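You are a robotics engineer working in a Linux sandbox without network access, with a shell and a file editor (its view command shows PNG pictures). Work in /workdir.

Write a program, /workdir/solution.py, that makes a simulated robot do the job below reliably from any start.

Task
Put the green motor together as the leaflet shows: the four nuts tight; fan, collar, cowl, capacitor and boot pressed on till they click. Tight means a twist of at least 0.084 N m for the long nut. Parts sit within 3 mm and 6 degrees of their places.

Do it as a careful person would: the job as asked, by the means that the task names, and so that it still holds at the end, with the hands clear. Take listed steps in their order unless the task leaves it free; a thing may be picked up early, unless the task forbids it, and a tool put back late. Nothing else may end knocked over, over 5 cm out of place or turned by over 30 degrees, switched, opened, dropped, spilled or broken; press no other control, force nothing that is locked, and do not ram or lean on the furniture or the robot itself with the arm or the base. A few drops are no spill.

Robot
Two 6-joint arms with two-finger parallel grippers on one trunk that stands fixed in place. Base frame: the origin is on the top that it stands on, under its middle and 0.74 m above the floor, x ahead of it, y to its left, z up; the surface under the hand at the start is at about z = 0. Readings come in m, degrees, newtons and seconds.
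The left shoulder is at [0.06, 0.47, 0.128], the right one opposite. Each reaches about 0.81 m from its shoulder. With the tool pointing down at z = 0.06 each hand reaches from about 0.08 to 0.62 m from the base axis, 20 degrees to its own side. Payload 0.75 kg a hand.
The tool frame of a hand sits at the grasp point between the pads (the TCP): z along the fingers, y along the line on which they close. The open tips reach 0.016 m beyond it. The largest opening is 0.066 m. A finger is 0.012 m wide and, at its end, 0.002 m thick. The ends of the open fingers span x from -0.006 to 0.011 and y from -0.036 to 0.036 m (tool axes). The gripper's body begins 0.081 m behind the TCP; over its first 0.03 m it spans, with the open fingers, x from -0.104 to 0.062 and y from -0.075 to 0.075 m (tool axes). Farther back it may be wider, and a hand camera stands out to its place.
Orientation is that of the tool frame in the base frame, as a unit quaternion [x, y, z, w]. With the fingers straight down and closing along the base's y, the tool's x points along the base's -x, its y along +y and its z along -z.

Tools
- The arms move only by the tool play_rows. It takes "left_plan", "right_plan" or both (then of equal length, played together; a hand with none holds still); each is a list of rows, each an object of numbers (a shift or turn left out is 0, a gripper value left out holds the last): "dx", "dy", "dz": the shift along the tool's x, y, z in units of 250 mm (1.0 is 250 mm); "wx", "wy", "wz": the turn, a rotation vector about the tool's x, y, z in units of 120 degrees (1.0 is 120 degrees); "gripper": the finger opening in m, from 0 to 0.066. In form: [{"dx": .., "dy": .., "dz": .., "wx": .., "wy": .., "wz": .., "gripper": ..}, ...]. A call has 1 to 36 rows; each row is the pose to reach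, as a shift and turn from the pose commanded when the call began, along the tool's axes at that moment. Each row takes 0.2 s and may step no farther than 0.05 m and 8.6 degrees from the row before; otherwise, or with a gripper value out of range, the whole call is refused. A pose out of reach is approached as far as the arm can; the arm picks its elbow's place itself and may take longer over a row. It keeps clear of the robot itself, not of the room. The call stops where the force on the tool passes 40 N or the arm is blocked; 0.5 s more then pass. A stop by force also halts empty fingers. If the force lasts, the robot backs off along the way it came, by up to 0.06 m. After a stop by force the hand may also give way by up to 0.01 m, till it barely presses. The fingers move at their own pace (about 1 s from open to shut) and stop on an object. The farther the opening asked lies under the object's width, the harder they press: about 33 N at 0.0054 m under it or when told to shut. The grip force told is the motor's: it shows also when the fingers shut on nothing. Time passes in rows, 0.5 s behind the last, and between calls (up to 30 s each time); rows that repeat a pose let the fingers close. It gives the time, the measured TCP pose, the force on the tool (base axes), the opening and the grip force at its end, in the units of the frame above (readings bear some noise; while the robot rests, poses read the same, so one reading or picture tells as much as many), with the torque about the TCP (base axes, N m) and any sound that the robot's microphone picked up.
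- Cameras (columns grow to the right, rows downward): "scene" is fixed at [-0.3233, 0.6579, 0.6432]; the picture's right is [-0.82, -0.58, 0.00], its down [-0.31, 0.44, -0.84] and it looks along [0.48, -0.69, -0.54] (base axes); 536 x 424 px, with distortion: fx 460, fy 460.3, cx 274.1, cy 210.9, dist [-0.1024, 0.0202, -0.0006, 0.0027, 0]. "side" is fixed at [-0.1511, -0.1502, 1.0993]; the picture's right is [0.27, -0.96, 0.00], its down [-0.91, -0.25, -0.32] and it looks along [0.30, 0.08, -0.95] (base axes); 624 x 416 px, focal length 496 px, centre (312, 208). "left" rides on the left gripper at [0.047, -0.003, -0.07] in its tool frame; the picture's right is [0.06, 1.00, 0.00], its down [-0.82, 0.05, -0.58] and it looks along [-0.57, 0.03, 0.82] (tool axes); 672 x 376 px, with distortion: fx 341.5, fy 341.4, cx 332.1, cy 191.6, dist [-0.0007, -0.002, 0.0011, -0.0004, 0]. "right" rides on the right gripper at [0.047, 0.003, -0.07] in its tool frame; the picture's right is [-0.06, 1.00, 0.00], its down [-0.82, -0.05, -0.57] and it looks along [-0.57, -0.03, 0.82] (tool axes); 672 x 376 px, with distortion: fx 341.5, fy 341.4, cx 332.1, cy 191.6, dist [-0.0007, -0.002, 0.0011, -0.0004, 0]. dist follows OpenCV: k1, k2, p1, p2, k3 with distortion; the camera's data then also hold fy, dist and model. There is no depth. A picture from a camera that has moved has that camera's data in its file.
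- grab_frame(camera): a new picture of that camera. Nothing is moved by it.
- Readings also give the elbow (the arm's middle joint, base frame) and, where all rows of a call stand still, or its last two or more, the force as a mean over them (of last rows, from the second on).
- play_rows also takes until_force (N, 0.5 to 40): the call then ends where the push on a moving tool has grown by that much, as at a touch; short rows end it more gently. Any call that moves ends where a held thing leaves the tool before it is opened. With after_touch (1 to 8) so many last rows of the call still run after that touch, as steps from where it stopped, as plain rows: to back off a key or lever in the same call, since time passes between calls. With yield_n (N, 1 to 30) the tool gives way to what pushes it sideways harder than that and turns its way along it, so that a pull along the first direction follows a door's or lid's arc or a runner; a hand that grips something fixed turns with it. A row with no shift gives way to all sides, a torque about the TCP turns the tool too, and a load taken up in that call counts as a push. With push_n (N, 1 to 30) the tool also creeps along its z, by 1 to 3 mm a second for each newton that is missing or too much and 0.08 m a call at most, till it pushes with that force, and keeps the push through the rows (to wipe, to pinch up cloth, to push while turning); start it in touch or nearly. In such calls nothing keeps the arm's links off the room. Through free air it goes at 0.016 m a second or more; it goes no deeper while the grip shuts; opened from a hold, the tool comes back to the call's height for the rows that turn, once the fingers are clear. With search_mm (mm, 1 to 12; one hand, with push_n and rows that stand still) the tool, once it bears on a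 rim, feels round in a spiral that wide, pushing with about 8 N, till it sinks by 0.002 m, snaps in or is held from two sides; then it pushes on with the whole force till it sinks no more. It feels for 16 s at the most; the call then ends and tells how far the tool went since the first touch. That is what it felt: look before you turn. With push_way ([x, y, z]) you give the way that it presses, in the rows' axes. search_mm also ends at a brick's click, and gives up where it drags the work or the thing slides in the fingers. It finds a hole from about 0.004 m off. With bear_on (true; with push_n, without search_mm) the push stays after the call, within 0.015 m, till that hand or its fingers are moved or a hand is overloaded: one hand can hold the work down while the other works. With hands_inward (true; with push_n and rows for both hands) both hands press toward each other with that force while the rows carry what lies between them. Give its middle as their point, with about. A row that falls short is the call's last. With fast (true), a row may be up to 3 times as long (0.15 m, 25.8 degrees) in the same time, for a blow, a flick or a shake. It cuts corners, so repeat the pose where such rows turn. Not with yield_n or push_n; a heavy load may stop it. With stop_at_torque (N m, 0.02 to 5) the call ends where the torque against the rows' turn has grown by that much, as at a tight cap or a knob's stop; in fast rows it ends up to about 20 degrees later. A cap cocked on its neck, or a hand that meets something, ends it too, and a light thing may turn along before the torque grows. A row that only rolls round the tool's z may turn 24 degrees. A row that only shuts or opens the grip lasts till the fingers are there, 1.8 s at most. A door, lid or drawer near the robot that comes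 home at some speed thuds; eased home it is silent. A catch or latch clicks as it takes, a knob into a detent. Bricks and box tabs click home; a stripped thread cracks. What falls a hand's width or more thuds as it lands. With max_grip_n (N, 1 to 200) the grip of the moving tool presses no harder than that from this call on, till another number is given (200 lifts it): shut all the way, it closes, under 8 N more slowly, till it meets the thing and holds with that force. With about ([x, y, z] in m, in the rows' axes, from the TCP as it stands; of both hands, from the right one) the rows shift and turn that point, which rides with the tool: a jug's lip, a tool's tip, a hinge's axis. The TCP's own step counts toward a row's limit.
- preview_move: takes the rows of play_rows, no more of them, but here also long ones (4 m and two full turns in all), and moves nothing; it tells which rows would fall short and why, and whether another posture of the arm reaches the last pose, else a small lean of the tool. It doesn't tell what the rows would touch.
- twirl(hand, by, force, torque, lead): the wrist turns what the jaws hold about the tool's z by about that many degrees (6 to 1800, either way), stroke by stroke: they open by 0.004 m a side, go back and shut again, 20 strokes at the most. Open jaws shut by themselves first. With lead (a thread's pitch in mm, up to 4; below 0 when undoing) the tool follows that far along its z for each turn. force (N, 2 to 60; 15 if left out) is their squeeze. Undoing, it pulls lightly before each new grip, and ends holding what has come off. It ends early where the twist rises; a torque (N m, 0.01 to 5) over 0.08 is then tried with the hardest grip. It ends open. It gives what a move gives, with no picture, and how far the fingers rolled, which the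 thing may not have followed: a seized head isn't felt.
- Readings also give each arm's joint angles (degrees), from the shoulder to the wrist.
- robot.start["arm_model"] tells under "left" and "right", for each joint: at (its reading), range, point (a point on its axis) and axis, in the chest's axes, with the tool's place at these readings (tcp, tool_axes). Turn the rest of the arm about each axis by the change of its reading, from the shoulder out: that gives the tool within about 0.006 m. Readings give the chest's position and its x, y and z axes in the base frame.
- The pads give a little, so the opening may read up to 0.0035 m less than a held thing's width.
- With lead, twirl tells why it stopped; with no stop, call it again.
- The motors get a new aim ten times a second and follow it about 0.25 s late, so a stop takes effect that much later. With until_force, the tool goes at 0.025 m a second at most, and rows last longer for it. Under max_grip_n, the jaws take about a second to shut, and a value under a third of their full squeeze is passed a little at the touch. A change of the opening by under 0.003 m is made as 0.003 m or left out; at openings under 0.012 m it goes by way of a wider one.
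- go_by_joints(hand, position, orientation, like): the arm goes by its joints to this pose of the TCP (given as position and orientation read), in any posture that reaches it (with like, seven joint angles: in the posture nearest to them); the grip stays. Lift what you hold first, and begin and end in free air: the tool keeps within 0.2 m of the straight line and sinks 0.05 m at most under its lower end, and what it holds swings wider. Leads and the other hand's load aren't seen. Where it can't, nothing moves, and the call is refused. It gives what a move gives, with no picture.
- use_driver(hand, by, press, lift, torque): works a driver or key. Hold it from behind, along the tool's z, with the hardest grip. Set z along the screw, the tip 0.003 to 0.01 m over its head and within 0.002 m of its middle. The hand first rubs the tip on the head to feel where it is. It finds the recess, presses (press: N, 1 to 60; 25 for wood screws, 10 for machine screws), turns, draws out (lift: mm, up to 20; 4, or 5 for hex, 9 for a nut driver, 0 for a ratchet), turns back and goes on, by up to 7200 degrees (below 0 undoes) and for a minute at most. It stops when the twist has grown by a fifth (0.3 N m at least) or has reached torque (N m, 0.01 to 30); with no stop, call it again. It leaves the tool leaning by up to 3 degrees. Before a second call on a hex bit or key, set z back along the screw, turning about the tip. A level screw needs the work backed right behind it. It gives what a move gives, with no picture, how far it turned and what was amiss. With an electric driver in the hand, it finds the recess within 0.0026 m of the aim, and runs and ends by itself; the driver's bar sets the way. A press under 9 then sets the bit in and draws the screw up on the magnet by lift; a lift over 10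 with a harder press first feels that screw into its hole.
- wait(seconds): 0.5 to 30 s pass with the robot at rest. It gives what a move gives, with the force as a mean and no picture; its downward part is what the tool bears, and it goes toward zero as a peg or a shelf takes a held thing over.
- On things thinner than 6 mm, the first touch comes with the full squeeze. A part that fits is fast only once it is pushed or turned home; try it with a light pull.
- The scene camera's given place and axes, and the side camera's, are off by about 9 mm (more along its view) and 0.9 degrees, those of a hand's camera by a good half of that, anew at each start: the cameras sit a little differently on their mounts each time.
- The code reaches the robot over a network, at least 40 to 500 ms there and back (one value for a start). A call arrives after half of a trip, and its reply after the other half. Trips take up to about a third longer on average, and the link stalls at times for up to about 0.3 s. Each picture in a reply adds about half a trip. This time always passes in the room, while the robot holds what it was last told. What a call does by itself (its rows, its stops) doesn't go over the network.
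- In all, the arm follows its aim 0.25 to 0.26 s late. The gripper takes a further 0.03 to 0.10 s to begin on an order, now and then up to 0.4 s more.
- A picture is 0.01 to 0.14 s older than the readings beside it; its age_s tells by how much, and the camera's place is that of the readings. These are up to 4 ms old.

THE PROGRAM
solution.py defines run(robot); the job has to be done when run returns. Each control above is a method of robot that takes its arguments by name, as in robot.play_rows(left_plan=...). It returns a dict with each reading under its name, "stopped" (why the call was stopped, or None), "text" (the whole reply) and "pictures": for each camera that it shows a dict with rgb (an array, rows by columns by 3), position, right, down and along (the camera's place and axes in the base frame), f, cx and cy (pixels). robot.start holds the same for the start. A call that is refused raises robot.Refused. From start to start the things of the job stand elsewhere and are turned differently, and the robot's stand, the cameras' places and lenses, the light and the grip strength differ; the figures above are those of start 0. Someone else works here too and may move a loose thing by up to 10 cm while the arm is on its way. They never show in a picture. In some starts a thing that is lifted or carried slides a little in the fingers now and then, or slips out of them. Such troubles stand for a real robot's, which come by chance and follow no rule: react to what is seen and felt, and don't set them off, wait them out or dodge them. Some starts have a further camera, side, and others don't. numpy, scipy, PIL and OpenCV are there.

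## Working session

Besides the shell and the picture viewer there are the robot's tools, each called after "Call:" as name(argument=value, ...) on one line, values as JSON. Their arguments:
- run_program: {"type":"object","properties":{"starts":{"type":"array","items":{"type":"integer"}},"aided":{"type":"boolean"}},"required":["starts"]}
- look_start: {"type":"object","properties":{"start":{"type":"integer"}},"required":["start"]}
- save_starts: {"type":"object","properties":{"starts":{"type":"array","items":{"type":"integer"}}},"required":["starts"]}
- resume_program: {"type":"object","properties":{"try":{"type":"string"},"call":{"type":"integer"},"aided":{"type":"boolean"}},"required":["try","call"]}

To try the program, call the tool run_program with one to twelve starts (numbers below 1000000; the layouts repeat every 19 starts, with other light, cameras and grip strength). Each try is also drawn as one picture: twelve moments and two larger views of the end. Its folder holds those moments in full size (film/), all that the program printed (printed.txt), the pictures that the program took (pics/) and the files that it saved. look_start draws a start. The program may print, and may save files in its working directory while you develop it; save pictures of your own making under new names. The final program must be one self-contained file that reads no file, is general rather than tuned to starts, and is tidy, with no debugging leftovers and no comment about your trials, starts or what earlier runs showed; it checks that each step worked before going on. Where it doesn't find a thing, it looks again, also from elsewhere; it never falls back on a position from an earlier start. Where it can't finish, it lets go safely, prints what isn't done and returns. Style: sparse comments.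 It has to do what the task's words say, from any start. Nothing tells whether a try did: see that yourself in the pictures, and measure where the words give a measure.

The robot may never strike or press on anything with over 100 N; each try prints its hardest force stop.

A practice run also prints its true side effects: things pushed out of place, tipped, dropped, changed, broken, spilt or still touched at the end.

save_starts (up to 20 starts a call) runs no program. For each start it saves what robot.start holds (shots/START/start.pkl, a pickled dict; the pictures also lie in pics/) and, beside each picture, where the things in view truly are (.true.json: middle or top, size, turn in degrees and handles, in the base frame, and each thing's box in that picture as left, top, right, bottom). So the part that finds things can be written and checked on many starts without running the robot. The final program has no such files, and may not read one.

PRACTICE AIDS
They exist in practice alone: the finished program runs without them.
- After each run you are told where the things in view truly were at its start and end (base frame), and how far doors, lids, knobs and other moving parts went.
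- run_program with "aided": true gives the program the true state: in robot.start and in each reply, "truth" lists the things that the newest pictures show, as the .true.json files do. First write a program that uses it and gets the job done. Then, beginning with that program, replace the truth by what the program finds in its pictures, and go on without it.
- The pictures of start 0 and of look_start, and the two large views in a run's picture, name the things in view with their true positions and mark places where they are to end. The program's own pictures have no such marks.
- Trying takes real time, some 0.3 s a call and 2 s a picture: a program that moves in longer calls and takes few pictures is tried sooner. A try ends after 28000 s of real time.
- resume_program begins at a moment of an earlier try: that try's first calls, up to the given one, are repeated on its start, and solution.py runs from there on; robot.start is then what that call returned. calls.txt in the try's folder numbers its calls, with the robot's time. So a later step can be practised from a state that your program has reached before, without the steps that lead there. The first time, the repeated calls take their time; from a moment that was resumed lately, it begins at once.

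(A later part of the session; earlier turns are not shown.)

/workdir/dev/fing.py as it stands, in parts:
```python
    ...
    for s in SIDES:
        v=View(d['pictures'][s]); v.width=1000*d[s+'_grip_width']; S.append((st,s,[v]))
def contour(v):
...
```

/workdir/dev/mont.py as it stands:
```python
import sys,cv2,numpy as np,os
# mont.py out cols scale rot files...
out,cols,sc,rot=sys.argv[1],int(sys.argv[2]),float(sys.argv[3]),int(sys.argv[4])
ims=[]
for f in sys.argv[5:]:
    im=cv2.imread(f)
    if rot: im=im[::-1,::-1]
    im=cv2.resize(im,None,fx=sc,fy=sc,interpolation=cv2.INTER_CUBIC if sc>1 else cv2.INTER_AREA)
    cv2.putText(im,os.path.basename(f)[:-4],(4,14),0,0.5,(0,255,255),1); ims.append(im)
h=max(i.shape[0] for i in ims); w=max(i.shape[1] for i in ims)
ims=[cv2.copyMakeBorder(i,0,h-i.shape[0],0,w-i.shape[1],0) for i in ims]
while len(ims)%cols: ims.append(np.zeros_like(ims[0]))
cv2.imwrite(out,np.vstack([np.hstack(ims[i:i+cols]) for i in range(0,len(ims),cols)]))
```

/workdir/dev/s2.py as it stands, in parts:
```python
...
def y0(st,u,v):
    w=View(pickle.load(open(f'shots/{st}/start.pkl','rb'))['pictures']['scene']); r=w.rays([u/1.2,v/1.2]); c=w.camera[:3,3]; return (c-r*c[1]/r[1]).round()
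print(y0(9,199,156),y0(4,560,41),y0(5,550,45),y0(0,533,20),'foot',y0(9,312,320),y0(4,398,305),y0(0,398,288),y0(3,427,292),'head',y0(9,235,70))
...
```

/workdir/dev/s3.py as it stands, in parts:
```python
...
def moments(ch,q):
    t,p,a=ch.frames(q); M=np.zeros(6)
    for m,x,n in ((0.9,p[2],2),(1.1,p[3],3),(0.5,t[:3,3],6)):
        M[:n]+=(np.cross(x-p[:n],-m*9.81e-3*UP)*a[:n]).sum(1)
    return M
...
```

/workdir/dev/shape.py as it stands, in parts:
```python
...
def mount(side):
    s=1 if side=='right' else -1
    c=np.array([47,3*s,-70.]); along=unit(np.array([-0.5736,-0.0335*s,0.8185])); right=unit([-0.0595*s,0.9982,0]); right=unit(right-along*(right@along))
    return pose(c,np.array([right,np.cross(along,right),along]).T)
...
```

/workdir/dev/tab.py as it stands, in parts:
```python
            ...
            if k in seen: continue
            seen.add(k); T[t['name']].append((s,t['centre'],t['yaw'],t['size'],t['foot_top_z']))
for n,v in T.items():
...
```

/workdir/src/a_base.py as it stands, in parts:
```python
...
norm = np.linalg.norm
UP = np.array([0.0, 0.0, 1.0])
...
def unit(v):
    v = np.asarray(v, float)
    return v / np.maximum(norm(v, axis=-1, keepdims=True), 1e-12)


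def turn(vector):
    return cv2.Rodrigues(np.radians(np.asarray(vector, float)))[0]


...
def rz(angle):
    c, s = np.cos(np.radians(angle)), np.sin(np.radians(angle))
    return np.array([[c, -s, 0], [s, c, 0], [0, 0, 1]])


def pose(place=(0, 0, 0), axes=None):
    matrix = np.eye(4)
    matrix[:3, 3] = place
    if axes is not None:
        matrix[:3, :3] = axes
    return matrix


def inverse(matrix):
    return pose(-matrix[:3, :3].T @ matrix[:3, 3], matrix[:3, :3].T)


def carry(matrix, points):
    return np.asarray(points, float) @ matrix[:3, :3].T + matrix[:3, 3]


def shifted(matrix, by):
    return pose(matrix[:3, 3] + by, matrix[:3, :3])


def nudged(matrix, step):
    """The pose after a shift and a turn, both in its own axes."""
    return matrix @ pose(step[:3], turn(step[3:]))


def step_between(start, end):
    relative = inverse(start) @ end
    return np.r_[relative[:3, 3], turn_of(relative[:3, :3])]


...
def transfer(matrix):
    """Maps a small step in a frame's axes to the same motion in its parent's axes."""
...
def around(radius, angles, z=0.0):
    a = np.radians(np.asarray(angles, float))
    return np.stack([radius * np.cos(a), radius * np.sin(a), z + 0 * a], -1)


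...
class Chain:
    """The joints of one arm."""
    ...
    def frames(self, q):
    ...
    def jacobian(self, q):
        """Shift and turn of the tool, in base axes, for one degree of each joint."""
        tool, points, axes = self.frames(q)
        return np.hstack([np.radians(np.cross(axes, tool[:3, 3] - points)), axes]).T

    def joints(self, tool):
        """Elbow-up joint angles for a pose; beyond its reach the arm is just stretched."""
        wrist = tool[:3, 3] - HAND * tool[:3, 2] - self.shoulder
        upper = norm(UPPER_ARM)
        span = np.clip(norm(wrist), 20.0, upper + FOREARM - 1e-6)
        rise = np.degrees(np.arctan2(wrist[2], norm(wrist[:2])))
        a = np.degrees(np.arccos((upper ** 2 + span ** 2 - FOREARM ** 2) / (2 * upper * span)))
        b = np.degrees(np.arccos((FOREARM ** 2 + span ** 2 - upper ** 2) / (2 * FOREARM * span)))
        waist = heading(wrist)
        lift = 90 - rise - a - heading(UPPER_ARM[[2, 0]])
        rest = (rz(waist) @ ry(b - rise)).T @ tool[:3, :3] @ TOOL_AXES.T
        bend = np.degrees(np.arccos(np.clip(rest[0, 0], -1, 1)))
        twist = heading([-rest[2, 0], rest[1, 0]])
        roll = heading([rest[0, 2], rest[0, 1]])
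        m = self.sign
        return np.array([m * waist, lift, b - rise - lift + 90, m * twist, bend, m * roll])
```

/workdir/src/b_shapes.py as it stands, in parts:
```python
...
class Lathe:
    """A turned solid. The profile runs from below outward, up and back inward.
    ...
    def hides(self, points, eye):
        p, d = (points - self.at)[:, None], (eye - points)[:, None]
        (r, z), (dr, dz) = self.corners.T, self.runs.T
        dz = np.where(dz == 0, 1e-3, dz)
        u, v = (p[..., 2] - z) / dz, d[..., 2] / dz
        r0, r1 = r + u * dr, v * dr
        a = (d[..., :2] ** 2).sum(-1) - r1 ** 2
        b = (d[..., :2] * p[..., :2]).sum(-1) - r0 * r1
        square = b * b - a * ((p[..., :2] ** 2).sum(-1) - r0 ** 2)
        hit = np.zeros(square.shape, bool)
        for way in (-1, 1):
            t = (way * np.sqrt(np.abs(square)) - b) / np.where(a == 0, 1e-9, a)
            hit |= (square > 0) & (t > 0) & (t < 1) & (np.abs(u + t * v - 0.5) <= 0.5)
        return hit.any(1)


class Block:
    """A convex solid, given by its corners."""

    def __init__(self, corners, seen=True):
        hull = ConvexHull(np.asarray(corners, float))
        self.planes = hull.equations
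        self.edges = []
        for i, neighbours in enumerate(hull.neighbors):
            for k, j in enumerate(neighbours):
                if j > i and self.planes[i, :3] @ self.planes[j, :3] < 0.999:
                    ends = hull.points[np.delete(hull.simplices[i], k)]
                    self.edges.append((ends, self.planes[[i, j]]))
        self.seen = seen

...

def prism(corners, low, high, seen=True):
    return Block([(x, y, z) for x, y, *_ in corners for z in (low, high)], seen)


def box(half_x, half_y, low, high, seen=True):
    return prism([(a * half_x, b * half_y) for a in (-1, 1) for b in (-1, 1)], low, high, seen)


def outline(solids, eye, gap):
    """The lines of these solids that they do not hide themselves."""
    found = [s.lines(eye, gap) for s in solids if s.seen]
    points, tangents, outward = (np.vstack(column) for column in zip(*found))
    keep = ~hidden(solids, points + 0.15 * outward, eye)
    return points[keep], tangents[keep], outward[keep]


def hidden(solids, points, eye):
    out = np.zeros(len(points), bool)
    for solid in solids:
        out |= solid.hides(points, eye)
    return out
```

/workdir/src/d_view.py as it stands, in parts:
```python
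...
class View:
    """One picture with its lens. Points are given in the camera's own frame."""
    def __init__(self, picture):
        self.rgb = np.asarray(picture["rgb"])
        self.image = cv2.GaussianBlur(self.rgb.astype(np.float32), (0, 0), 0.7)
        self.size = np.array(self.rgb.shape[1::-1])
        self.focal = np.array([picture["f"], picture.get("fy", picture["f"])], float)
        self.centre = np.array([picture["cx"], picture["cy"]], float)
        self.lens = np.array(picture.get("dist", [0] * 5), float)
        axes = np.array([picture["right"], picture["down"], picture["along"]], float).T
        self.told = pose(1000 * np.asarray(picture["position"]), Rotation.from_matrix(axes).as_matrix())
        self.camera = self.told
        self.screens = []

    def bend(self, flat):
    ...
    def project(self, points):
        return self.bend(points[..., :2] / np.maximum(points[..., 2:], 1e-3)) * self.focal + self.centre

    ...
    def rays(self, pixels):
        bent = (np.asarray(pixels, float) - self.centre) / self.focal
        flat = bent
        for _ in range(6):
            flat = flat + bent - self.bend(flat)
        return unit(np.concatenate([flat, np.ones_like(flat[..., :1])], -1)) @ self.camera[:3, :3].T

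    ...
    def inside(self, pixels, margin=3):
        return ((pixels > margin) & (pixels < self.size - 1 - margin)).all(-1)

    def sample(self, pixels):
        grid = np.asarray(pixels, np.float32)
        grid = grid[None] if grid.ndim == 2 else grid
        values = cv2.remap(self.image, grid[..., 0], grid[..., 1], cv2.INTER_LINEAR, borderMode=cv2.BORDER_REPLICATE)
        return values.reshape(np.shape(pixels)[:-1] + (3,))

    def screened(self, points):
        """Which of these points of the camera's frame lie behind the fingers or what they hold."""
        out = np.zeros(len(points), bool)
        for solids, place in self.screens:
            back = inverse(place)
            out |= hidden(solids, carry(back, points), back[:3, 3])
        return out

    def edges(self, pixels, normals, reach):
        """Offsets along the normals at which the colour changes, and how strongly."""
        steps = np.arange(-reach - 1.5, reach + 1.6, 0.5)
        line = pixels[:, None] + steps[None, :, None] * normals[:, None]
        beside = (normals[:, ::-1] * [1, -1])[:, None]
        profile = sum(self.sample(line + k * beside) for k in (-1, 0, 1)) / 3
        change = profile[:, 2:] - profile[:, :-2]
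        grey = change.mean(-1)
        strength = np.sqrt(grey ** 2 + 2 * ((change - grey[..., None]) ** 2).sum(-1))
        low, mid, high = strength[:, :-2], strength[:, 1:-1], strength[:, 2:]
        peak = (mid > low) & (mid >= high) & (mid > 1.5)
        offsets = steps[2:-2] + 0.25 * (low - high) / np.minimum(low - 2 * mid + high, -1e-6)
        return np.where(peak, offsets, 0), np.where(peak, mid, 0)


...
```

```bash
cd /workdir; df -h . | tail -1; cat runs/005_start0/calls.txt | head -8; ls runs/005_start0/pics | head -5
python3 - <<'EOF'
import re
s=open('src/a_base.py').read()
s=s.replace('''    def joints(self, tool):''','''    def moments(self, q, load=0.0):
        """What gravity asks of each joint, in N m, with that many kg in the hand."""
        tool, points, axes = self.frames(q)
        out = np.zeros(6)
        for mass, place, count in ((0.9, points[2], 2), (1.1, points[3], 3), (0.5 + load, tool[:3, 3], 6)):
            lever = place - points[:count]
            out[:count] += 9.81e-3 * mass * (lever[:, 0] * axes[:count, 1] - lever[:, 1] * axes[:count, 0])
        return out

    def joints(self, tool):''')
open('src/a_base.py','w').write(s)
s=open('src/b_shapes.py').read()
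s=s.replace('''        return hit.any(1)
''','''        return hit.any(1)

    def skin(self, gap):
        rings = []
        for corner, run in zip(self.corners, self.runs):
            for share in np.linspace(0, 1, int(norm(run) / gap) + 1, endpoint=False):
                r, z = corner + share * run
                rings.append(around(r, np.linspace(0, 360, int(6.3 * r / gap) + 3, endpoint=False), z))
        return np.vstack(rings) + self.at
''')
s=s.replace('''        self.planes = hull.equations
        self.edges = []
''','''        self.corners = hull.points[hull.vertices]
        self.faces = hull.points[hull.simplices]
        self.planes = np.unique(hull.equations.round(6), axis=0)
        self.edges = []
''').replace("self.planes[i, :3] @ self.planes[j, :3] < 0.999","hull.equations[i, :3] @ hull.equations[j, :3] < 0.999").replace("self.planes[[i, j]]","hull.equations[[i, j]]")
s=s.replace('''

def prism(''','''
    def skin(self, gap):
        points = []
        for a, b, c in self.faces:
            count = int(max(norm(a - b), norm(b - c), norm(c - a)) / gap) + 1
            u, v = np.triu_indices(count + 1)
            points.append(a + np.outer(v / count, b - a) + np.outer(u / count, c - b))
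        return np.vstack(points)

    def distance(self, points):
        return (points @ self.planes[:, :3].T + self.planes[:, 3]).max(-1)


def prism(''')
s+='''

def cloud(solids, gap):
    points = np.vstack([solid.skin(gap) for solid in solids])
    return points[np.unique(np.rint(points / (0.7 * gap)), axis=0, return_index=True)[1]]
'''
open('src/b_shapes.py','w').write(s)
EOF
cat > src/c_parts.py <<'EOF'


# ---------------------------------------------------------------- the hand and the parts

SHARP = 1
PAD = 3.5
TIP = 16.0
STUD_RADIUS = 56.0
STUD_ANGLES = (45, 135, 225, 315)
STUD_TOP = 125.5
RIM_TOP = 105.5
CUP = np.array([0.0, -73.0, 73.3])
CUP_FLOOR = 51.0
SHAFT_TOP = 179.0


def fingers(width):
    """What the two fingers fill at this opening, in the tool's frame."""
    blade = [(-1.6, 0, 16), (8.8, 0, 16), (-1.6, 2, 16), (8.8, 2, 16), (15.9, 4, -24), (15.9, 20.4, -24),
             (-20.2, 5.1, -35), (-20.2, 24, -35)]
    root = [(x, y, z) for x in (-24, 21) for y, z in ((4, -26), (24, -26), (42, -40), (42, -81), (4, -81))]
    return [Block([(x, way * (y + width / 2), z) for x, y, z in part]) for part in (blade, root) for way in (-1, 1)]


def finger_edges(width):
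    """Thin slices whose outlines are those of the fingers' ends."""
    face = [(8.8, 0, 16), (-1.6, 0, 16), (15.2, 18.4, -20), (-20.2, 5.1, -35)]
    return [Wire(np.array(face) * [1, way, 1] + [0, way * width / 2, 0], ((0, 1), (0, 2), (1, 3))) for way in (-1, 1)]


def cuboid(xs, ys, zs):
    return Block(list(itertools.product(xs, ys, zs)))


BODY = [cuboid((-34, 34), (-76, 76), (-130, -81)), cuboid((0, 70), (-26, 26), (-111, -62)),
        cuboid((-110, 0), (-36, 36), (-180, -84)), cuboid((-45, 62), (-55, 55), (-235, -110))]
MAST = [Lathe((0, 0), (50, 0), (50, 46), (43, 48), (43, 72), (35, 75), (35, 120), (0, 120)),
        Block([p + c for p in around(28, range(0, 360, 45)) for c in ([0, 0, 100], [-160, 0, 565])])]


class Kind:
    """A sort of thing, with its origin under its middle.

    width is what the fingers close on, tips the height at which their ends do it, and
    period the turn after which it looks the same (0 if it is round).
    """

    def __init__(self, name, solids, width=0.0, tips=0.0, period=0, mass=0.0, gap=6.0):
        self.name, self.solids, self.width, self.tips = name, solids, width, tips
        self.period, self.mass = period, mass
        self.cloud = cloud(solids, gap)
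        self.height = max(solid.corners[:, -1].max() for solid in solids)
        self.radius = norm(self.cloud[:, :2], axis=1).max()
        self.middle = self.height / 2 * UP
        self.size = norm(self.cloud - self.middle, axis=1).max()


def ring(radius, height, edge=0.5, hole=5.2, mouth=0.7):
    return Lathe((hole, 0), (radius, 0), (radius, height - edge, SHARP), (radius - edge, height),
                 (hole + mouth, height, SHARP), (hole, height - mouth))


def lug(angle, start, half, low, high):
    corners = np.array([(x, y, 0) for x in (start, STUD_RADIUS - 2) for y in (-half, half)])
    return prism(corners @ rz(angle).T, low, high + 0.3, seen=False)


def housing_solids():
    solids = [Lathe((23.1, 30), (45.3, 30), (45.3, RIM_TOP, SHARP), (40.1, RIM_TOP, SHARP), (40.1, 94.8),
                    (23.1, 94.8, SHARP)),
              Lathe((0, 6), (36, 6), (36, 28), (50, 28), (50, 99), (46, 99), (46, 92), (22, 92), (22, 34), (0, 34),
                    seen=False),
              Lathe((28, 94), (38, 94), (38, 104), (28, 104), seen=False),
              Lathe((0, 48.3), (18.8, 48.3), (18.8, CUP[2], SHARP), (15.7, CUP[2], SHARP), (15.7, CUP_FLOOR),
                    (0, CUP_FLOOR), at=CUP),
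              box(67.5, 67.5, 0, 6.2)]
    for angle in STUD_ANGLES:
        at = around(STUD_RADIUS, angle)
        solids.append(Lathe((0, RIM_TOP), (3, RIM_TOP), (3, STUD_TOP - 0.6), (2.4, STUD_TOP), (0, STUD_TOP), at=at))
        solids.append(Lathe((0, 28), (7, 28), (7, 38), (3, 38), (3, 97), (7, 97), (7, RIM_TOP), (0, RIM_TOP),
                            at=at, seen=False))
        solids.append(lug(angle, 43, 6.5, 97, RIM_TOP))
    return solids


def shield_solids():
    solids = [Lathe((13, 0), (44.9, 0), (44.9, 8.4, SHARP), (40.8, 8.4), (40.8, 12.8, SHARP), (39.8, 13.8),
                    (37, 13.8, SHARP), (37, 9), (18.8, 9), (18.8, 23.2, SHARP), (18, 24), (5.9, 24, SHARP),
                    (5.9, 18.2), (13, 18.2))]
    for angle in STUD_ANGLES:
        solids.append(Lathe((3.55, 0), (7.85, 0), (7.85, 8.3, SHARP), (7.35, 8.8), (3.55, 8.8, SHARP),
                            at=around(STUD_RADIUS, angle)))
        solids.append(lug(angle, 42, 6.5, 0, 8.4))
    return solids


HOUSING = Kind("housing", housing_solids(), period=360)
BLOCK = Kind("block", [box(36, 36, 0, 29.5)], period=90)
LEAFLET = Kind("leaflet", [Block([(x, y, z) for y in (-210, 210) for x, z in ((0, 0), (135, 265), (138, 263), (3, 0))]),
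                           prism([(3, -210), (3, 210), (193, -210), (193, 210)], 0, 2, seen=False)], period=360, gap=14)
ROTOR = Kind("rotor", [Lathe((0, 0), (5, 0), (5, 21), (13, 21), (13, 29), (7, 29), (7, 31), (19.7, 31),
                             (22.5, 36.5, SHARP), (22.5, 78.5, SHARP), (19.7, 84.3, SHARP), (7, 84.3),
                             (7, 91.5, SHARP), (5, 91.5), (5, 164), (4, 165), (0, 165))], 10, 115, mass=0.5)
SLINGER = Kind("slinger", [ring(15, 8)], 30, 2)
BEARING = Kind("bearing", [Lathe((5.1, 0), (13, 0), (13, 8, SHARP), (10.8, 8, SHARP), (7.3, 8, SHARP),
                                 (5.1, 8, SHARP))], 26, 2)
SHIELD = Kind("end shield", shield_solids(), 37.5, 15, period=90, mass=0.1)
NUT = Kind("nut", [prism(around(7.5, range(30, 390, 60)), 0, 14),
                   Lathe((3, 0), (3.5, 0), (3.5, 13.99), (3, 14.2, SHARP))], 13, 6.5, period=60)
SEAL = Kind("dust seal", [ring(10, 8, 0.8)], 20, 2)
SPACER = Kind("spacer", [ring(8, 8, 0.4)], 16, 2)
FAN = Kind("fan", [Lathe((5.2, 0), (37, 0), (37, 2.4), (10.8, 2.4), (10.8, 22, SHARP), (5.2, 22, SHARP)),
                   ], 21.6, 13)
COLLAR = Kind("collar", [ring(8.5, 9, 0.5)], 17, 2.5)
COWL = Kind("cowl", [Lathe((42.5, 0), (44, 0), (44, 49.2, SHARP), (42.8, 50.3), (41.5, 50.3, SHARP), (41.5, 48.3)),
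                     Lathe((0, 48), (21.6, 48), (21.6, 66.6, SHARP), (19.7, 68.5), (0, 68.5)),
                     Lathe((0, 47), (42, 47), (42, 49), (0, 49), seen=False)], 43, 57, mass=0.08)
CAPACITOR = Kind("capacitor", [Lathe((0, 0), (15, 0), (15, 54.3, SHARP), (13.3, 56), (0, 56))], 30, 42, mass=0.05)
BOOT = Kind("boot", [Lathe((0, 0), (18, 0), (18, 13.3, SHARP), (16.3, 15), (0, 15))], 36, 5)
EOF
python3 - <<'EOF'
s=open('/workdir/src/b_shapes.py').read()
s=s.replace('''

def prism(''','''

class Wire:
    """Straight lines that hide nothing."""
    seen = True

    def __init__(self, corners, pairs):
        share = np.linspace(0.08, 0.85, 12)
        self.points = np.vstack([corners[a] + np.outer(share, corners[b] - corners[a]) for a, b in pairs])
        self.tangents = np.repeat([unit(corners[b] - corners[a]) for a, b in pairs], len(share), 0)
        self.outward = unit(self.points - corners.mean(0))

    def lines(self, eye, gap):
        return self.points, self.tangents, self.outward

    def hides(self, points, eye):
        return np.zeros(len(points), bool)


def prism(''')
open('/workdir/src/b_shapes.py','w').write(s)
s=open('/workdir/src/d_view.py').read()
s=s[:s.index('    def edges(self')]+'''    def edges(self, pixels, normals, reach, pitch=0.5):
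        """Offsets along the normals at which the colour changes across them, and how strongly."""
        half = int(np.ceil(reach / pitch)) + 2
        steps = pitch * np.arange(-half, half + 1)
        line = pixels[:, None] + steps[None, :, None] * normals[:, None]
        beside = (normals[:, ::-1] * [1, -1])[:, None]
        one, middle, other = (self.sample(line + k * beside) for k in (-1, 0, 1))
        profile = (one + middle + other) / 3
        across = contrast((profile[:, 2:] - profile[:, :-2]) / (2 * pitch))
        strength = np.sqrt(np.maximum(across - 2 * contrast((one - other)[:, 1:-1] / 2), 0))
        low, mid, high = across[:, :-2] ** 0.5, across[:, 1:-1] ** 0.5, across[:, 2:] ** 0.5
        peak = (mid > low) & (mid >= high) & (strength[:, 1:-1] > 1.5)
        offsets = steps[2:-2] + 0.5 * pitch * (low - high) / np.minimum(low - 2 * mid + high, -1e-6)
        return np.where(peak, offsets, 0), np.where(peak, strength[:, 1:-1], 0)

    def trace(self, solids, place, others=(), spacing=3.5):
        """The visible lines of a shape: its own points, their pixels and the outward normals there."""
        eye = inverse(place)[:3, 3]
        points, tangents, outward = outline(solids, eye, spacing * norm(eye) / self.focal[0])
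        seen = carry(place, points)
        pixels = self.project(seen)
        along = unit(self.project(carry(place, points + 0.1 * tangents)) - pixels)
        normals = along[:, ::-1] * [1, -1]
        side = ((self.project(carry(place, points + 0.1 * outward)) - pixels) * normals).sum(1)
        normals *= np.where(side < 0, -1, 1)[:, None]
        keep = self.inside(pixels) & (seen[:, 2] > 10)
        keep[keep] = ~screened(others, carry(place, points + 0.15 * outward)[keep])
        return points[keep], pixels[keep], normals[keep], keep.mean()


def contrast(change):
    grey = change.mean(-1)
    return grey ** 2 + 2 * ((change - grey[..., None]) ** 2).sum(-1)


def screened(others, points):
    """Which points of the camera's frame lie behind these shapes."""
    out = np.zeros(len(points), bool)
    for solids, place in others:
        back = inverse(place)
        out |= hidden(solids, carry(back, points), back[:3, 3])
    return out


class Fit:
    """A shape fitted to the edges of a picture.

    place is its pose in the camera's frame; spread is the covariance of a step in its own axes.
    """

    def __init__(self, view, solids, place, spread, reach=4.0, others=()):
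        self.view, self.solids, self.others = view, solids, others
        self.guess, self.place = place, place
        self.score, self.count, self.share, self.swell = 0.0, 0, 0.0, 0.0
        prior = np.zeros((7, 7))
        prior[:6, :6] = np.linalg.inv(spread + 1e-6 * np.eye(6))
        prior[6, 6] = 0.25 ** -2
        while self.settle(prior, reach) and reach > 1.6:
            reach = max(1.6, 0.6 * reach)

    def settle(self, prior, reach):
        points, pixels, normals, self.share = self.view.trace(self.solids, self.place, self.others)
        self.points, self.count = points, len(points)
        if self.count < 10:
            self.score = 0.0
            return False
        offsets, strength = self.view.edges(pixels, normals, reach + 1)
        merit = strength / (strength + 8)
        slopes = np.array([((self.view.project(carry(nudged(self.place, n), points)) - pixels) * normals).sum(1)
                           for n in np.eye(6) * 0.05]).T / 0.05
        slopes = np.c_[slopes, np.ones(self.count)]
        start = np.r_[step_between(self.guess, self.place), 0]
        step = np.r_[np.zeros(6), self.swell]
        worth = min(1.0, 40 / self.count) / 0.5 ** 2
        for width in reach * np.array([0.7, 0.6, 0.5, 0.45, 0.45]):
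            miss = offsets - (slopes @ step)[:, None]
            likely = merit * np.exp(-0.5 * (miss / width) ** 2)
            best = np.arange(self.count), likely.argmax(1)
            weight = worth * likely[best] / (likely[best] + 0.15)
            normal = slopes.T @ (weight[:, None] * slopes)
            pull = slopes.T @ (weight * offsets[best])
            step = np.linalg.solve(normal + prior, pull - prior @ start)
        self.hits = (np.abs(offsets[best] - slopes @ step) < 0.9) & (strength[best] > 2)
        self.score = float(np.mean(np.where(self.hits, strength[best] / (strength[best] + 1), 0)))
        self.place, self.swell = nudged(self.place, step[:6]), step[6]
        pull = pull - normal[:, :6] @ step[:6]
        gain = normal[:6, 6] / (normal[6, 6] + prior[6, 6])
        self.information = normal[:6, :6] - np.outer(gain, normal[6, :6])
        self.pull = pull[:6] - gain * pull[6]
        return True


def slide(view, solids, place, reach, others=()):
    """Moves a pose across the line of sight to where its lines meet most edges; tells how many."""
    points, pixels, normals, _ = view.trace(solids, place, others, spacing=5.0)
    if len(points) < 8:
        return 0.0, place
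    strength = view.edges(pixels, normals, 1.5 * reach, 1.0)[1]
    merit = (strength / (strength + 5)).astype(np.float32)
    merit = np.maximum.reduce([merit, 0.75 * np.roll(merit, 1, 1), 0.75 * np.roll(merit, -1, 1),
                               0.3 * np.roll(merit, 2, 1), 0.3 * np.roll(merit, -2, 1)])
    grid = np.arange(-int(reach), int(reach) + 1)
    moves = np.stack(np.meshgrid(grid, grid), -1).reshape(-1, 2)
    index = np.rint(moves @ normals.T).astype(int) + merit.shape[1] // 2
    total = merit[np.arange(len(points)), index].sum(1) / (len(points) + 5)
    best = np.argmax(total * (1 - 0.05 * (moves ** 2).sum(1) / reach ** 2))
    middle = pixels.mean(0)
    before, after = view.rays([middle, middle + moves[best]]) @ view.camera[:3, :3]
    return total[best], pose(axes=turn(np.degrees(np.cross(before, after)))) @ place
'''
a=s.index('    def screened(self'); 
s=s.replace(s[a:s.index('    def edges(self')],'') if a>0 else s
s=s.replace("        self.screens = []\n","")
open('/workdir/src/d_view.py','w').write(s)
EOF
sed -n 1,60p src/d_view.py | grep -n "def " 
```

```text
/dev/vda        252G  1.7G   80G   3% /
1 0.1 s preview_move
2 0.1 s preview_move
3 0.9 s go_by_joints
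4 1.7 s go_by_joints
5 3.9 s play_rows
6 3.9 s grab_frame
7 4.0 s grab_frame
8 6.0 s play_rows
000_left.json
000_left.png
000_right.json
000_right.png
000_scene.json
8:    def __init__(self, picture):
19:    def bend(self, flat):
27:    def project(self, points):
30:    def pixels(self, points):
34:    def rays(self, pixels):
41:    def on_level(self, pixels, z):
45:    def inside(self, pixels, margin=3):
48:    def sample(self, pixels):
54:    def edges(self, pixels, normals, reach, pitch=0.5):
```

```bash
cd /workdir; cat > src/e_world.py <<'EOF'


# ---------------------------------------------------------------- what is where

def variances(*deviations):
    return np.diag(np.square(np.hstack(deviations).astype(float)))


class Filter:
    """A Kalman filter over the errors of both arms and of the things' poses."""

    def __init__(self):
        self.spread = np.zeros((0, 0))
        self.members = []

    def enter(self, member, spread):
        size = len(self.spread)
        member.span = slice(size, size + len(spread))
        self.spread = np.pad(self.spread, (0, len(spread)))
        self.members.append(member)
        self.reset(member, spread)

    def reset(self, member, spread, parent=None):
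        """Starts a member anew, by itself or as riding on a parent."""
        self.spread[member.span] = self.spread[:, member.span] = 0
        if parent:
            link = transfer(inverse(member.pose) @ parent.pose)
            self.spread[member.span] = link @ self.spread[parent.span]
            self.spread[:, member.span] = self.spread[:, parent.span] @ link.T
        self.spread[member.span, member.span] += spread

    def fade(self, span, keep, deviations):
        self.spread[span] *= keep
        self.spread[:, span] *= keep
        self.spread[span, span] += (1 - keep ** 2) * variances(deviations)

    def rows(self, *blocks):
        out = np.zeros((6, len(self.spread)))
        for member, block in blocks:
            out[:, member.span] = block
        return out

    def weigh(self, rows, expected, fit, blur):
        """The correction that a fit asks for, the doubt that it removes, and how surprising it is."""
        offset = step_between(expected, fit.place)
        soften = np.linalg.inv(np.eye(6) + fit.information @ blur)
        information = soften @ fit.information
        vector = soften @ (fit.information @ offset + fit.pull)
        across = self.spread @ rows.T
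        inner = np.linalg.inv(np.eye(6) + information @ rows @ across)
        weights = inner @ vector
        return across @ weights, across @ inner @ information @ across.T, weights @ rows @ across @ weights

    def correct(self, correction, certainty):
        self.spread -= (certainty + certainty.T) / 2
        for member in self.members:
            member.correct(correction[member.span])


class Thing:
    def __init__(self, kind, place):
        self.kind, self.pose = kind, place
        self.state = "loose"

    def correct(self, step):
        self.pose = nudged(self.pose, step)

    @property
    def middle(self):
        return carry(self.pose, self.kind.middle)


class Linkage:
    """An arm as it truly stands: its joints are offset, bend under weight and wander a little."""
    WANDER = (0.06, 0.08, 0.08, 0.1, 0.1, 0.1)

    def __init__(self, side, start, estimate):
        self.side, self.filter = side, estimate
        way = 1 if side == "left" else -1
        self.chain = Chain(1000 * np.array(start["chest position"]) + (60, 470 * way, 0), side == "left")
        self.load = 0.0
        self.errors = np.zeros(18)
        self.q = None
        self.read(start)
        told = inverse(self.chain.tool(self.q)) @ View(start["pictures"][side]).told
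        self.mount = told
        estimate.enter(self, variances((1.5, 1.5, 1.5, 3, 3, 2), (0.01, 0.06, 0.06, 0.3, 0.3, 0.1), self.WANDER,
                                       (5, 5, 5, 0.4, 0.4, 0.4)))

    def read(self, reply):
        side = self.side
        q = np.delete(np.array(reply[side + "_joint angles"], float), 2)
        place = 1000 * np.array(reply[side + "_position"])
        slopes = self.chain.jacobian(q)[:3]
        q += slopes.T @ np.linalg.solve(slopes @ slopes.T + 4 * np.eye(3), place - self.chain.tool(q)[:3, 3])
        if self.q is not None:
            keep = np.exp(-norm(q - self.q) / 40)
            self.errors[12:] *= keep
            self.filter.fade(slice(self.span.start + 12, self.span.start + 18), keep, self.WANDER)
        self.q = q
        self.width = 1000 * reply[side + "_grip_width"]
        self.force = np.array(reply[side + "_contact_force"], float)

    def correct(self, step):
        self.errors += step[:18]
        self.mount = nudged(self.mount, step[18:])

    def deviation(self, q):
        return self.errors[:6] + self.errors[6:12] * self.chain.moments(q, self.load) + self.errors[12:]

    @property
    def joints(self):
        return self.q + self.deviation(self.q)

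    @property
    def tool(self):
        return self.chain.tool(self.joints)

    @property
    def camera(self):
        return self.tool @ self.mount

    def slopes(self):
        """How the camera's pose, in its own axes, depends on the errors."""
        own = np.kron(np.eye(2), self.tool[:3, :3].T) @ self.chain.jacobian(self.joints)
        joints = transfer(inverse(self.mount)) @ own
        return np.hstack([joints, joints * self.chain.moments(self.q, self.load), joints, np.eye(6)])


LYING = variances(8, 8, 0.1, 0.1, 0.1, 15)


class World:
    """The things on the bench, kept up to date from pictures."""

    def __init__(self):
        self.filter = Filter()
        self.things = []

    def add(self, kind, place, spread=LYING):
        thing = Thing(kind, place)
        self.filter.enter(thing, spread)
        self.things.append(thing)
        return thing

    def of(self, kind, *states):
        return [t for t in self.things if t.kind is kind and (t.state in states or not states)]

    def in_front(self, view, kind, place, thing=None):
        """The shapes that may hide a part of a thing at this place in the camera's frame."""
        back = inverse(view.camera)
        middle = carry(place, kind.middle)
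        out = list(view.screens)
        for other in self.things:
            if other is not thing and other.state in ("loose", "placed", "fixed"):
                there = carry(back, other.middle)
                cone = np.arcsin(min(1, other.kind.size / norm(there))) + np.arcsin(min(1, kind.size / norm(middle)))
                if np.arccos(min(1, unit(there) @ unit(middle))) < cone and other.middle[2] + other.kind.size > 12:
                    out.append((other.kind.solids, back @ other.pose))
        return out + [(MAST, back)]

    def expect(self, view, thing):
        place = inverse(view.camera) @ thing.pose
        rows = self.filter.rows((thing, np.eye(6)), (view.arm, -transfer(inverse(place)) @ view.arm.slopes()))
        return place, rows, rows @ self.filter.spread @ rows.T

    def accept(self, view, thing, fit, limit=40.0):
        place, rows, _ = self.expect(view, thing)
        sight = np.r_[inverse(place)[:3, 3] - thing.kind.middle, 0, 0, 0]
        blur = variances([0.12] * 3, [0.15] * 3) + np.outer(sight, sight) * (0.12 / thing.kind.radius + 0.002) ** 2
        correction, certainty, fit.surprise = self.filter.weigh(rows, place, fit, blur)
        if fit.surprise > limit:
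            return False
        self.filter.correct(correction, certainty)
        view.camera = view.arm.camera
        return True

    def match(self, view, thing, slack=0.0):
        """Fits a thing near where it is expected."""
        kind = thing.kind
        place, _, spread = self.expect(view, thing)
        spread = 2 * spread + variances([0.3 + slack] * 3, [0.3] * 3)
        middle = carry(place, kind.middle)
        others = self.in_front(view, kind, place, thing)
        across = np.eye(3) - np.outer(unit(middle), unit(middle))
        motion = across @ place[:3, :3] @ transfer(pose(-kind.middle))[:3]
        doubt = np.sqrt(np.trace(motion @ spread @ motion.T)) * view.focal[0] / norm(middle)
        if doubt > 2.5:
            place = slide(view, kind.solids, place, min(2 * doubt + 2, 40), others)[1]
        return Fit(view, kind.solids, place, spread, float(np.clip(doubt + 1, 2.5, 5)), others)

    def calibrate_mount(self, view):
        """Finds the camera's place on the hand from the outlines of the empty fingers."""
        arm = view.arm
        solids, expected = finger_edges(arm.width), inverse(arm.mount)
        slopes = np.hstack([np.zeros((6, 18)), -transfer(arm.mount)])
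        rows = self.filter.rows((arm, slopes))
        spread = rows @ self.filter.spread @ rows.T
        fits = []
        for depth in (-10, -5, 0, 5, 10):
            place = slide(view, solids, shifted(expected, depth * UP), 60)[1]
            fits.append(Fit(view, solids, place, spread, 8))
        fit = max(fits, key=lambda f: f.score)
        if fit.score > 0.6:
            self.filter.correct(*self.filter.weigh(rows, expected, fit, variances([0.3] * 3, [0.2] * 3))[:2])
        return fit
EOF
cat > dev/load.py <<'EOF'
import glob,os,pickle,json,sys,time
_src=''.join(open(f).read() for f in sorted(glob.glob('/workdir/src/[a-y]_*.py'))); open('/tmp/_all.py','w').write(_src)
exec(compile(_src,'/tmp/_all.py','exec'))
np.set_printoptions(precision=2, suppress=True, linewidth=200)
def draw(view,items,sc=3,pad=20,gamma=0.75,box=None):
    "items: (solids, place in camera frame[, others]) or Fit"
    P=[]
    for f in items:
        if isinstance(f,Fit):
            if f.count>=10: P+=[(p,(0,255,0) if h else (0,0,255)) for p,h in zip(view.project(carry(f.place,f.points)),f.hits)]
        else: P+=[(p,(0,255,255)) for p in view.trace(*f)[1]]
    A=np.array([p for p,_ in P]) if P else np.array([[0,0],[671,375]])
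    lo=np.maximum(A.min(0)-pad,0).astype(int); hi=np.minimum(A.max(0)+pad,view.size).astype(int)
    if box is not None: lo,hi=np.array(box[:2]),np.array(box[2:])
    if sc>20: sc=sc/(hi-lo).max()
    im=(255*(view.rgb[lo[1]:hi[1],lo[0]:hi[0],::-1]/255.)**gamma).astype(np.uint8); im=cv2.resize(im,None,fx=sc,fy=sc,interpolation=cv2.INTER_CUBIC)
    for p,c in P: cv2.circle(im,tuple(int(v) for v in ((p-lo+0.5)*sc-0.5)*16),16 if sc>1.5 else 8,c,-1,cv2.LINE_AA,4)
    return im[::-1,::-1].copy()
FULL=(0,0,672,376)
def tile(ims,cols,out='/workdir/v/a.png',labels=None):
    h=max(i.shape[0] for i in ims); w=max(i.shape[1] for i in ims)
    ims=[cv2.copyMakeBorder(i,0,h-i.shape[0],0,w-i.shape[1],0) for i in ims]
    for i,l in zip(ims,labels or []): cv2.putText(i,str(l),(3,13),0,0.45,(0,0,0),3); cv2.putText(i,str(l),(3,13),0,0.45,(0,255,255),1)
    while len(ims)%cols: ims.append(np.zeros_like(ims[0]))
    cv2.imwrite(out,np.vstack([np.hstack(ims[i:i+cols]) for i in range(0,len(ims),cols)]))
def oldviews(run):
    log=pickle.load(open(f'/workdir/runs/{run}/log.pkl','rb')); out={}; last=None
    for e in log:
        if e[0]=='play': last=e[-1]
        if e[0]=='snap':
            v=View(e[3]['pictures'][e[1]]); v.side=e[1]; v.d=last; v.width=1000*last[e[1]+'_grip_width']; v.truth=e[3].get('truth'); out[e[2]]=v
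    return out
KINDS={'cleaned rotor':ROTOR,'white grease slinger':SLINGER,'sealed motor bearing':BEARING,'green end shield':SHIELD,'black dust seal':SEAL,'brass spacer':SPACER,'long nut':NUT,'yellow cooling fan':FAN,'red fan collar':COLLAR,'black fan cowl':COWL,'white motor capacitor':CAPACITOR,'blue capacitor boot':BOOT}
def truths(st):
    out=[]
    for f in glob.glob(f'/workdir/shots/{st%19}/pics/*.true.json'):
        for t in json.load(open(f))['things']:
            if not any(t['name']==u['name'] and t['centre']==u['centre'] for u in out): out.append(t)
    return out
def tpose(t): return pose([1000*t['centre'][0],1000*t['centre'][1],1000*t['foot_top_z'][0]],rz(t['yaw']))
EOF
cat > dev/s4.py <<'EOF'
exec(open('/workdir/dev/load.py').read())
ims=[]
for st in range(19):
    d=pickle.load(open(f'shots/{st}/start.pkl','rb')); W=World(); o=''
    for s in SIDES:
        a=Linkage(s,d,W.filter); m0=a.mount; v=View(d['pictures'][s]); v.arm=a; t=time.time(); f=W.calibrate_mount(v)
        o+=f'{s} {f.score:.2f} {m0[:3,3]} {a.mount[:3,3]-m0[:3,3]} {step_between(m0,a.mount)[3:]} {time.time()-t:.2f}  '
    print(st,o)
V=oldviews('005_start2'); d=pickle.load(open(f'shots/2/start.pkl','rb')); W=World(); a=Linkage('left',d,W.filter); v=View(d['pictures']['left']); v.arm=a; W.calibrate_mount(v)
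for k in (1,2,3,4):
    v=V[f'left_s{k}']; px=np.mgrid[0:672:6,0:376:6].reshape(2,-1).T; v.camera=np.eye(4); h=screened([(fingers(v.width),inverse(a.mount))],v.rays(px)*300)
    im=(255*(v.rgb[:,:,::-1]/255.)**0.6).astype(np.uint8)
    for p in px[h]: im[p[1],p[0]]=(0,0,255)
    ims.append(im)
tile(ims,2)
EOF
python3 dev/s4.py
```

```text
0 left 0.89 [ 48.34  -3.33 -69.92] [-3.84  8.9   6.9 ] [ 0.29  0.09 -0.26] 0.11  right 0.94 [ 46.39   2.85 -69.6 ] [ 2.01 -1.87  4.07] [-0.25 -0.28 -0.06] 0.10  
1 left 0.96 [ 45.87  -3.15 -69.88] [ 1.18 -0.05 -7.17] [ 0.23  0.15 -0.55] 0.09  right 0.87 [ 48.01   3.37 -69.66] [  2.28   3.99 -13.09] [-0.07 -0.49  0.42] 0.09  
2 left 0.97 [ 46.21  -3.82 -69.82] [-2.13  2.52  3.42] [ 0.24  0.22 -0.13] 0.08  right 0.97 [ 47.64   3.53 -69.96] [-0.15 -1.37 -4.2 ] [ 0.5  -0.32 -0.13] 0.09  
3 left 0.95 [ 46.13  -3.45 -70.1 ] [-5.52  1.02  0.58] [-0.26  0.    0.18] 0.08  right 0.96 [ 47.59   3.39 -69.8 ] [-1.47 -1.67  2.45] [ 0.16 -0.06 -0.11] 0.09  
4 left 0.96 [ 46.53  -3.32 -70.16] [-3.37 -1.61  4.58] [ 0.59 -0.15  0.2 ] 0.08  right 0.89 [ 47.35   3.7  -69.72] [-8.52  1.63  1.85] [ 0.39 -0.04  0.12] 0.09  
5 left 0.96 [ 46.85  -2.39 -70.31] [-3.36  0.32  1.65] [ 0.25  0.34 -0.39] 0.09  right 0.92 [ 47.7    3.02 -69.71] [-3.12  0.12 10.43] [0.02 0.29 0.07] 0.09  
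6 left 0.96 [ 48.72  -2.77 -70.11] [ 3.85  1.35 -5.62] [0.23 0.07 0.03] 0.09  right 0.95 [ 46.59   2.68 -69.71] [-5.58  0.99  7.49] [-0.15 -0.17 -0.19] 0.09  
7 left 0.96 [ 46.12  -3.34 -70.1 ] [-2.28 -5.32  3.7 ] [-0.15  0.1  -0.13] 0.09  right 0.87 [ 47.85   3.52 -69.89] [-5.49 -2.64 -2.66] [ 0.19 -0.2   0.29] 0.09  
8 left 0.94 [ 47.17  -3.96 -70.01] [-7.72  0.2   8.09] [ 0.24 -0.03  0.02] 0.09  right 0.92 [ 47.19   3.54 -69.73] [-5.29  3.86 12.46] [0.25 0.07 0.02] 0.09  
9 left 0.98 [ 47.18  -1.68 -70.19] [-3.97 -1.39  8.08] [0.18 0.03 0.13] 0.09  right 0.97 [ 48.23   2.41 -69.76] [-0.29 -2.04  4.35] [-0.02 -0.27 -0.15] 0.09  
10 left 0.58 [ 47.73  -4.16 -70.18] [0. 0. 0.] [0. 0. 0.] 0.09  right 0.93 [ 46.71   3.61 -69.7 ] [-2.13  1.43 -1.17] [ 0.43  0.08 -0.25] 0.09  
11 left 0.97 [ 48.7   -3.13 -70.26] [-1.78 -2.75  5.28] [ 0.3  -0.1  -0.11] 0.09  right 0.93 [ 46.31   2.72 -69.78] [ 3.7   0.98 -2.53] [0.09 0.15 0.  ] 0.09  
12 left 0.91 [ 47.73  -3.99 -70.19] [ 0.44 -2.31  0.7 ] [0.05 0.05 0.06] 0.09  right 0.95 [ 46.35   3.36 -69.51] [-0.75 -0.87 -1.45] [-0.08 -0.24  0.15] 0.09  
13 left 0.97 [ 47.94  -3.67 -70.04] [ 0.77 -1.08 -4.92] [0.43 0.33 0.2 ] 0.10  right 0.50 [ 47.03   3.22 -69.74] [0. 0. 0.] [0. 0. 0.] 0.09  
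14 left 0.93 [ 48.69  -3.02 -69.96] [ 0.28 -2.   -0.19] [-0.14  0.45 -0.19] 0.08  right 0.18 [ 42.44   2.35 -63.99] [0. 0. 0.] [0. 0. 0.] 0.09  
15 left 0.98 [ 46.47  -2.77 -70.14] [-4.48 -0.45 -0.9 ] [ 0.01  0.25 -0.12] 0.09  right 0.54 [ 47.92   3.06 -69.69] [0. 0. 0.] [0. 0. 0.] 0.09  
16 left 0.96 [ 48.37  -2.67 -69.9 ] [ 0.18 -0.59  4.16] [-0.06  0.14  0.49] 0.09  right 0.93 [ 46.65   2.81 -69.87] [0.86 0.61 0.83] [-0.02 -0.18  0.05] 0.10  
17 left 0.61 [ 46.14  -2.56 -70.11] [ 9.24 -3.85 -0.05] [ 0.48 -0.13 -0.1 ] 0.09  right 0.95 [ 47.76   3.24 -69.57] [3.44 1.46 1.36] [ 0.36  0.08 -0.28] 0.09  
18 left 0.90 [ 46.82  -1.9  -69.86] [-3.54 -5.02  8.01] [-0.25  0.1   0.14] 0.09  right 0.93 [ 47.87   2.6  -70.02] [ 2.21  1.96 -6.05] [ 0.01 -0.18 -0.13] 0.09  
```

View /workdir/v/a.png

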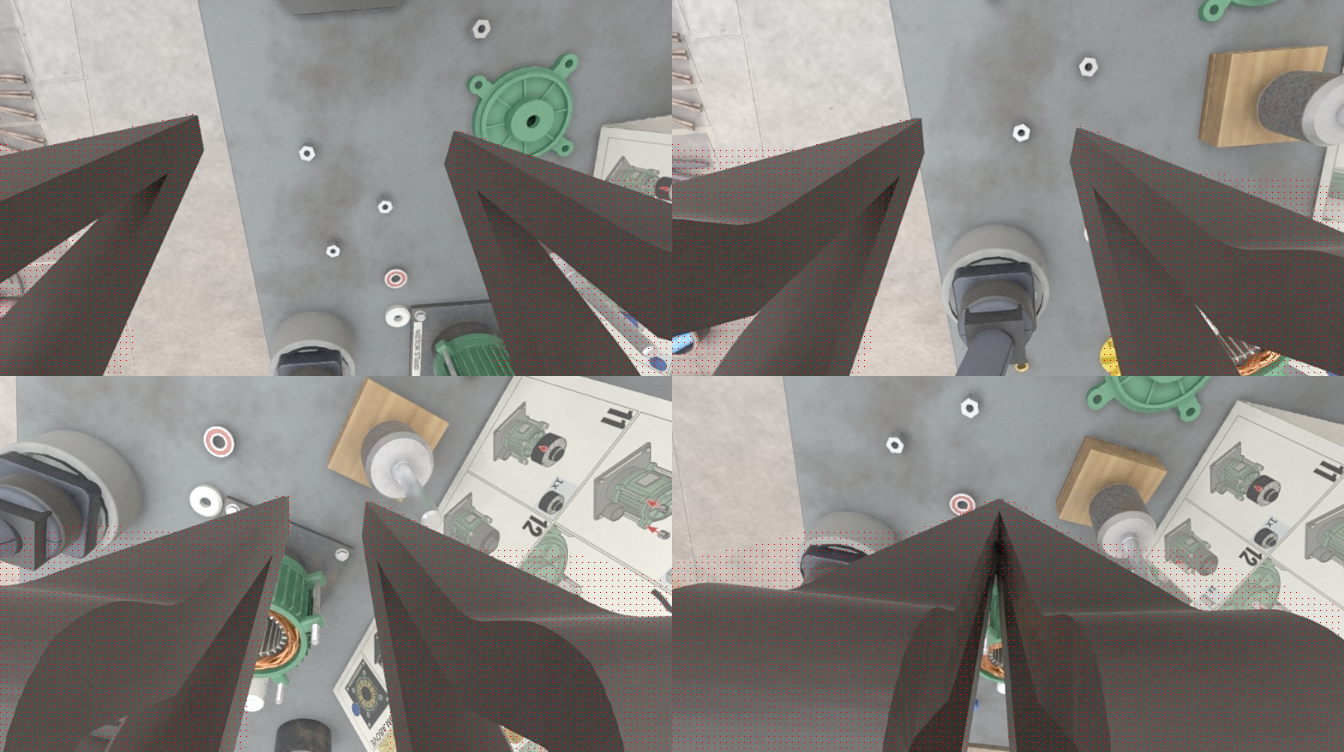

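```bash
cd /workdir; python3 - <<'EOF'
def sub(f,a,b,n=1):
    s=open(f).read(); assert a in s,(f,a); open(f,'w').write(s.replace(a,b) if n==0 else s.replace(a,b,n))
sub('src/c_parts.py',"(15.9, 4, -24), (15.9, 20.4, -24),","(17, 4, -30), (17, 23.5, -30),")
sub('src/c_parts.py',"for x in (-24, 21) for y, z in ((4, -26), (24, -26), (42, -40)","for x in (-22, 18) for y, z in ((5, -30), (24, -30), (42, -40)")
sub('src/c_parts.py',"(4, -81))]","(5, -81))]")
sub('src/d_view.py',"reach=4.0, others=()):","reach=4.0, others=(), start=None):")
sub('src/d_view.py',"self.guess, self.place = place, place","self.guess, self.place = place, place if start is None else start")
sub('src/d_view.py','''    middle = pixels.mean(0)
    before, after = view.rays([middle, middle + moves[best]]) @ view.camera[:3, :3]
    return total[best], pose(axes=turn(np.degrees(np.cross(before, after)))) @ place
''','''    depth = 1 / np.mean(1 / carry(place, points)[:, 2])
    return total[best], shifted(place, np.r_[moves[best] * depth / view.focal, 0])
''')
sub('src/e_world.py','''        if doubt > 2.5:
            place = slide(view, kind.solids, place, min(2 * doubt + 2, 40), others)[1]
        return Fit(view, kind.solids, place, spread, float(np.clip(doubt + 1, 2.5, 5)), others)''','''        start = slide(view, kind.solids, place, min(2 * doubt + 2, 40), others)[1] if doubt > 2.5 else place
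        return Fit(view, kind.solids, place, spread, float(np.clip(doubt + 1, 2.5, 5)), others, start)''')
sub('src/e_world.py','''        for depth in (-10, -5, 0, 5, 10):
            place = slide(view, solids, shifted(expected, depth * UP), 60)[1]
            fits.append(Fit(view, solids, place, spread, 8))
''','''        for depth in range(-16, 17, 4):
            start = slide(view, solids, shifted(expected, depth * UP), 70)[1]
            fits.append(Fit(view, solids, expected, spread, 8, start=start))
''')
sub('src/e_world.py',"if fit.score > 0.6:","if fit.score > 0.75:")
EOF
cat > dev/ed.py <<'EOF'
def sub(f,a,b,n=1):
    f='/workdir/src/'+f if '/' not in f else f
    s=open(f).read(); assert a in s,(f,a); assert n==0 or s.count(a)==1,('many',f,a); open(f,'w').write(s.replace(a,b))
def between(f,a,b,new):
    f='/workdir/src/'+f if '/' not in f else f
    s=open(f).read(); i=s.index(a); j=len(s) if b is None else s.index(b,i+1); open(f,'w').write(s[:i]+new+s[j:])
EOF
sed -i 's/print(st,o)/print(st,o) if st in (0,10,13,14,15,17) else 0/' dev/s4.py; python3 dev/s4.py
R=runs/005_start7; python3 dev/mont.py v/a.png 3 1 1 $R/left_s0.png $R/left_s3.png $R/left_h0.png $R/left_h1.png $R/left_h3.png $R/right_s0.png $R/right_s3.png $R/right_h0.png $R/right_h3.png
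```

```text
0 left 0.98 [ 48.34  -3.33 -69.92] [-3.88  8.87  6.89] [ 0.31  0.11 -0.26] 0.23  right 0.95 [ 46.39   2.85 -69.6 ] [ 2.02 -1.87  4.09] [-0.25 -0.28 -0.06] 0.21  
10 left 0.97 [ 47.73  -4.16 -70.18] [-11.    -7.21   6.97] [0.16 0.15 0.02] 0.18  right 0.93 [ 46.71   3.61 -69.7 ] [-2.16  1.48 -1.18] [ 0.45  0.05 -0.25] 0.19  
13 left 0.97 [ 47.94  -3.67 -70.04] [ 0.77 -1.08 -4.91] [0.42 0.33 0.2 ] 0.18  right 0.97 [ 47.03   3.22 -69.74] [ 5.91 -6.02  7.24] [ 0.15 -0.36 -0.48] 0.18  
14 left 0.92 [ 48.69  -3.02 -69.96] [ 0.28 -1.99 -0.2 ] [-0.14  0.45 -0.19] 0.18  right 0.94 [ 42.44   2.35 -63.99] [ 14.36   7.51 -14.17] [ 0.11 -0.02  0.23] 0.18  
15 left 0.98 [ 46.47  -2.77 -70.14] [-4.49 -0.44 -0.9 ] [ 0.01  0.25 -0.12] 0.19  right 0.96 [ 47.92   3.06 -69.69] [-10.55  -0.33  10.57] [ 0.06 -0.23  0.04] 0.18  
17 left 0.97 [ 46.14  -2.56 -70.11] [ 9.47 -4.42  0.28] [ 0.19  0.16 -0.2 ] 0.19  right 0.95 [ 47.76   3.24 -69.57] [3.44 1.48 1.38] [ 0.35  0.07 -0.27] 0.19  
```

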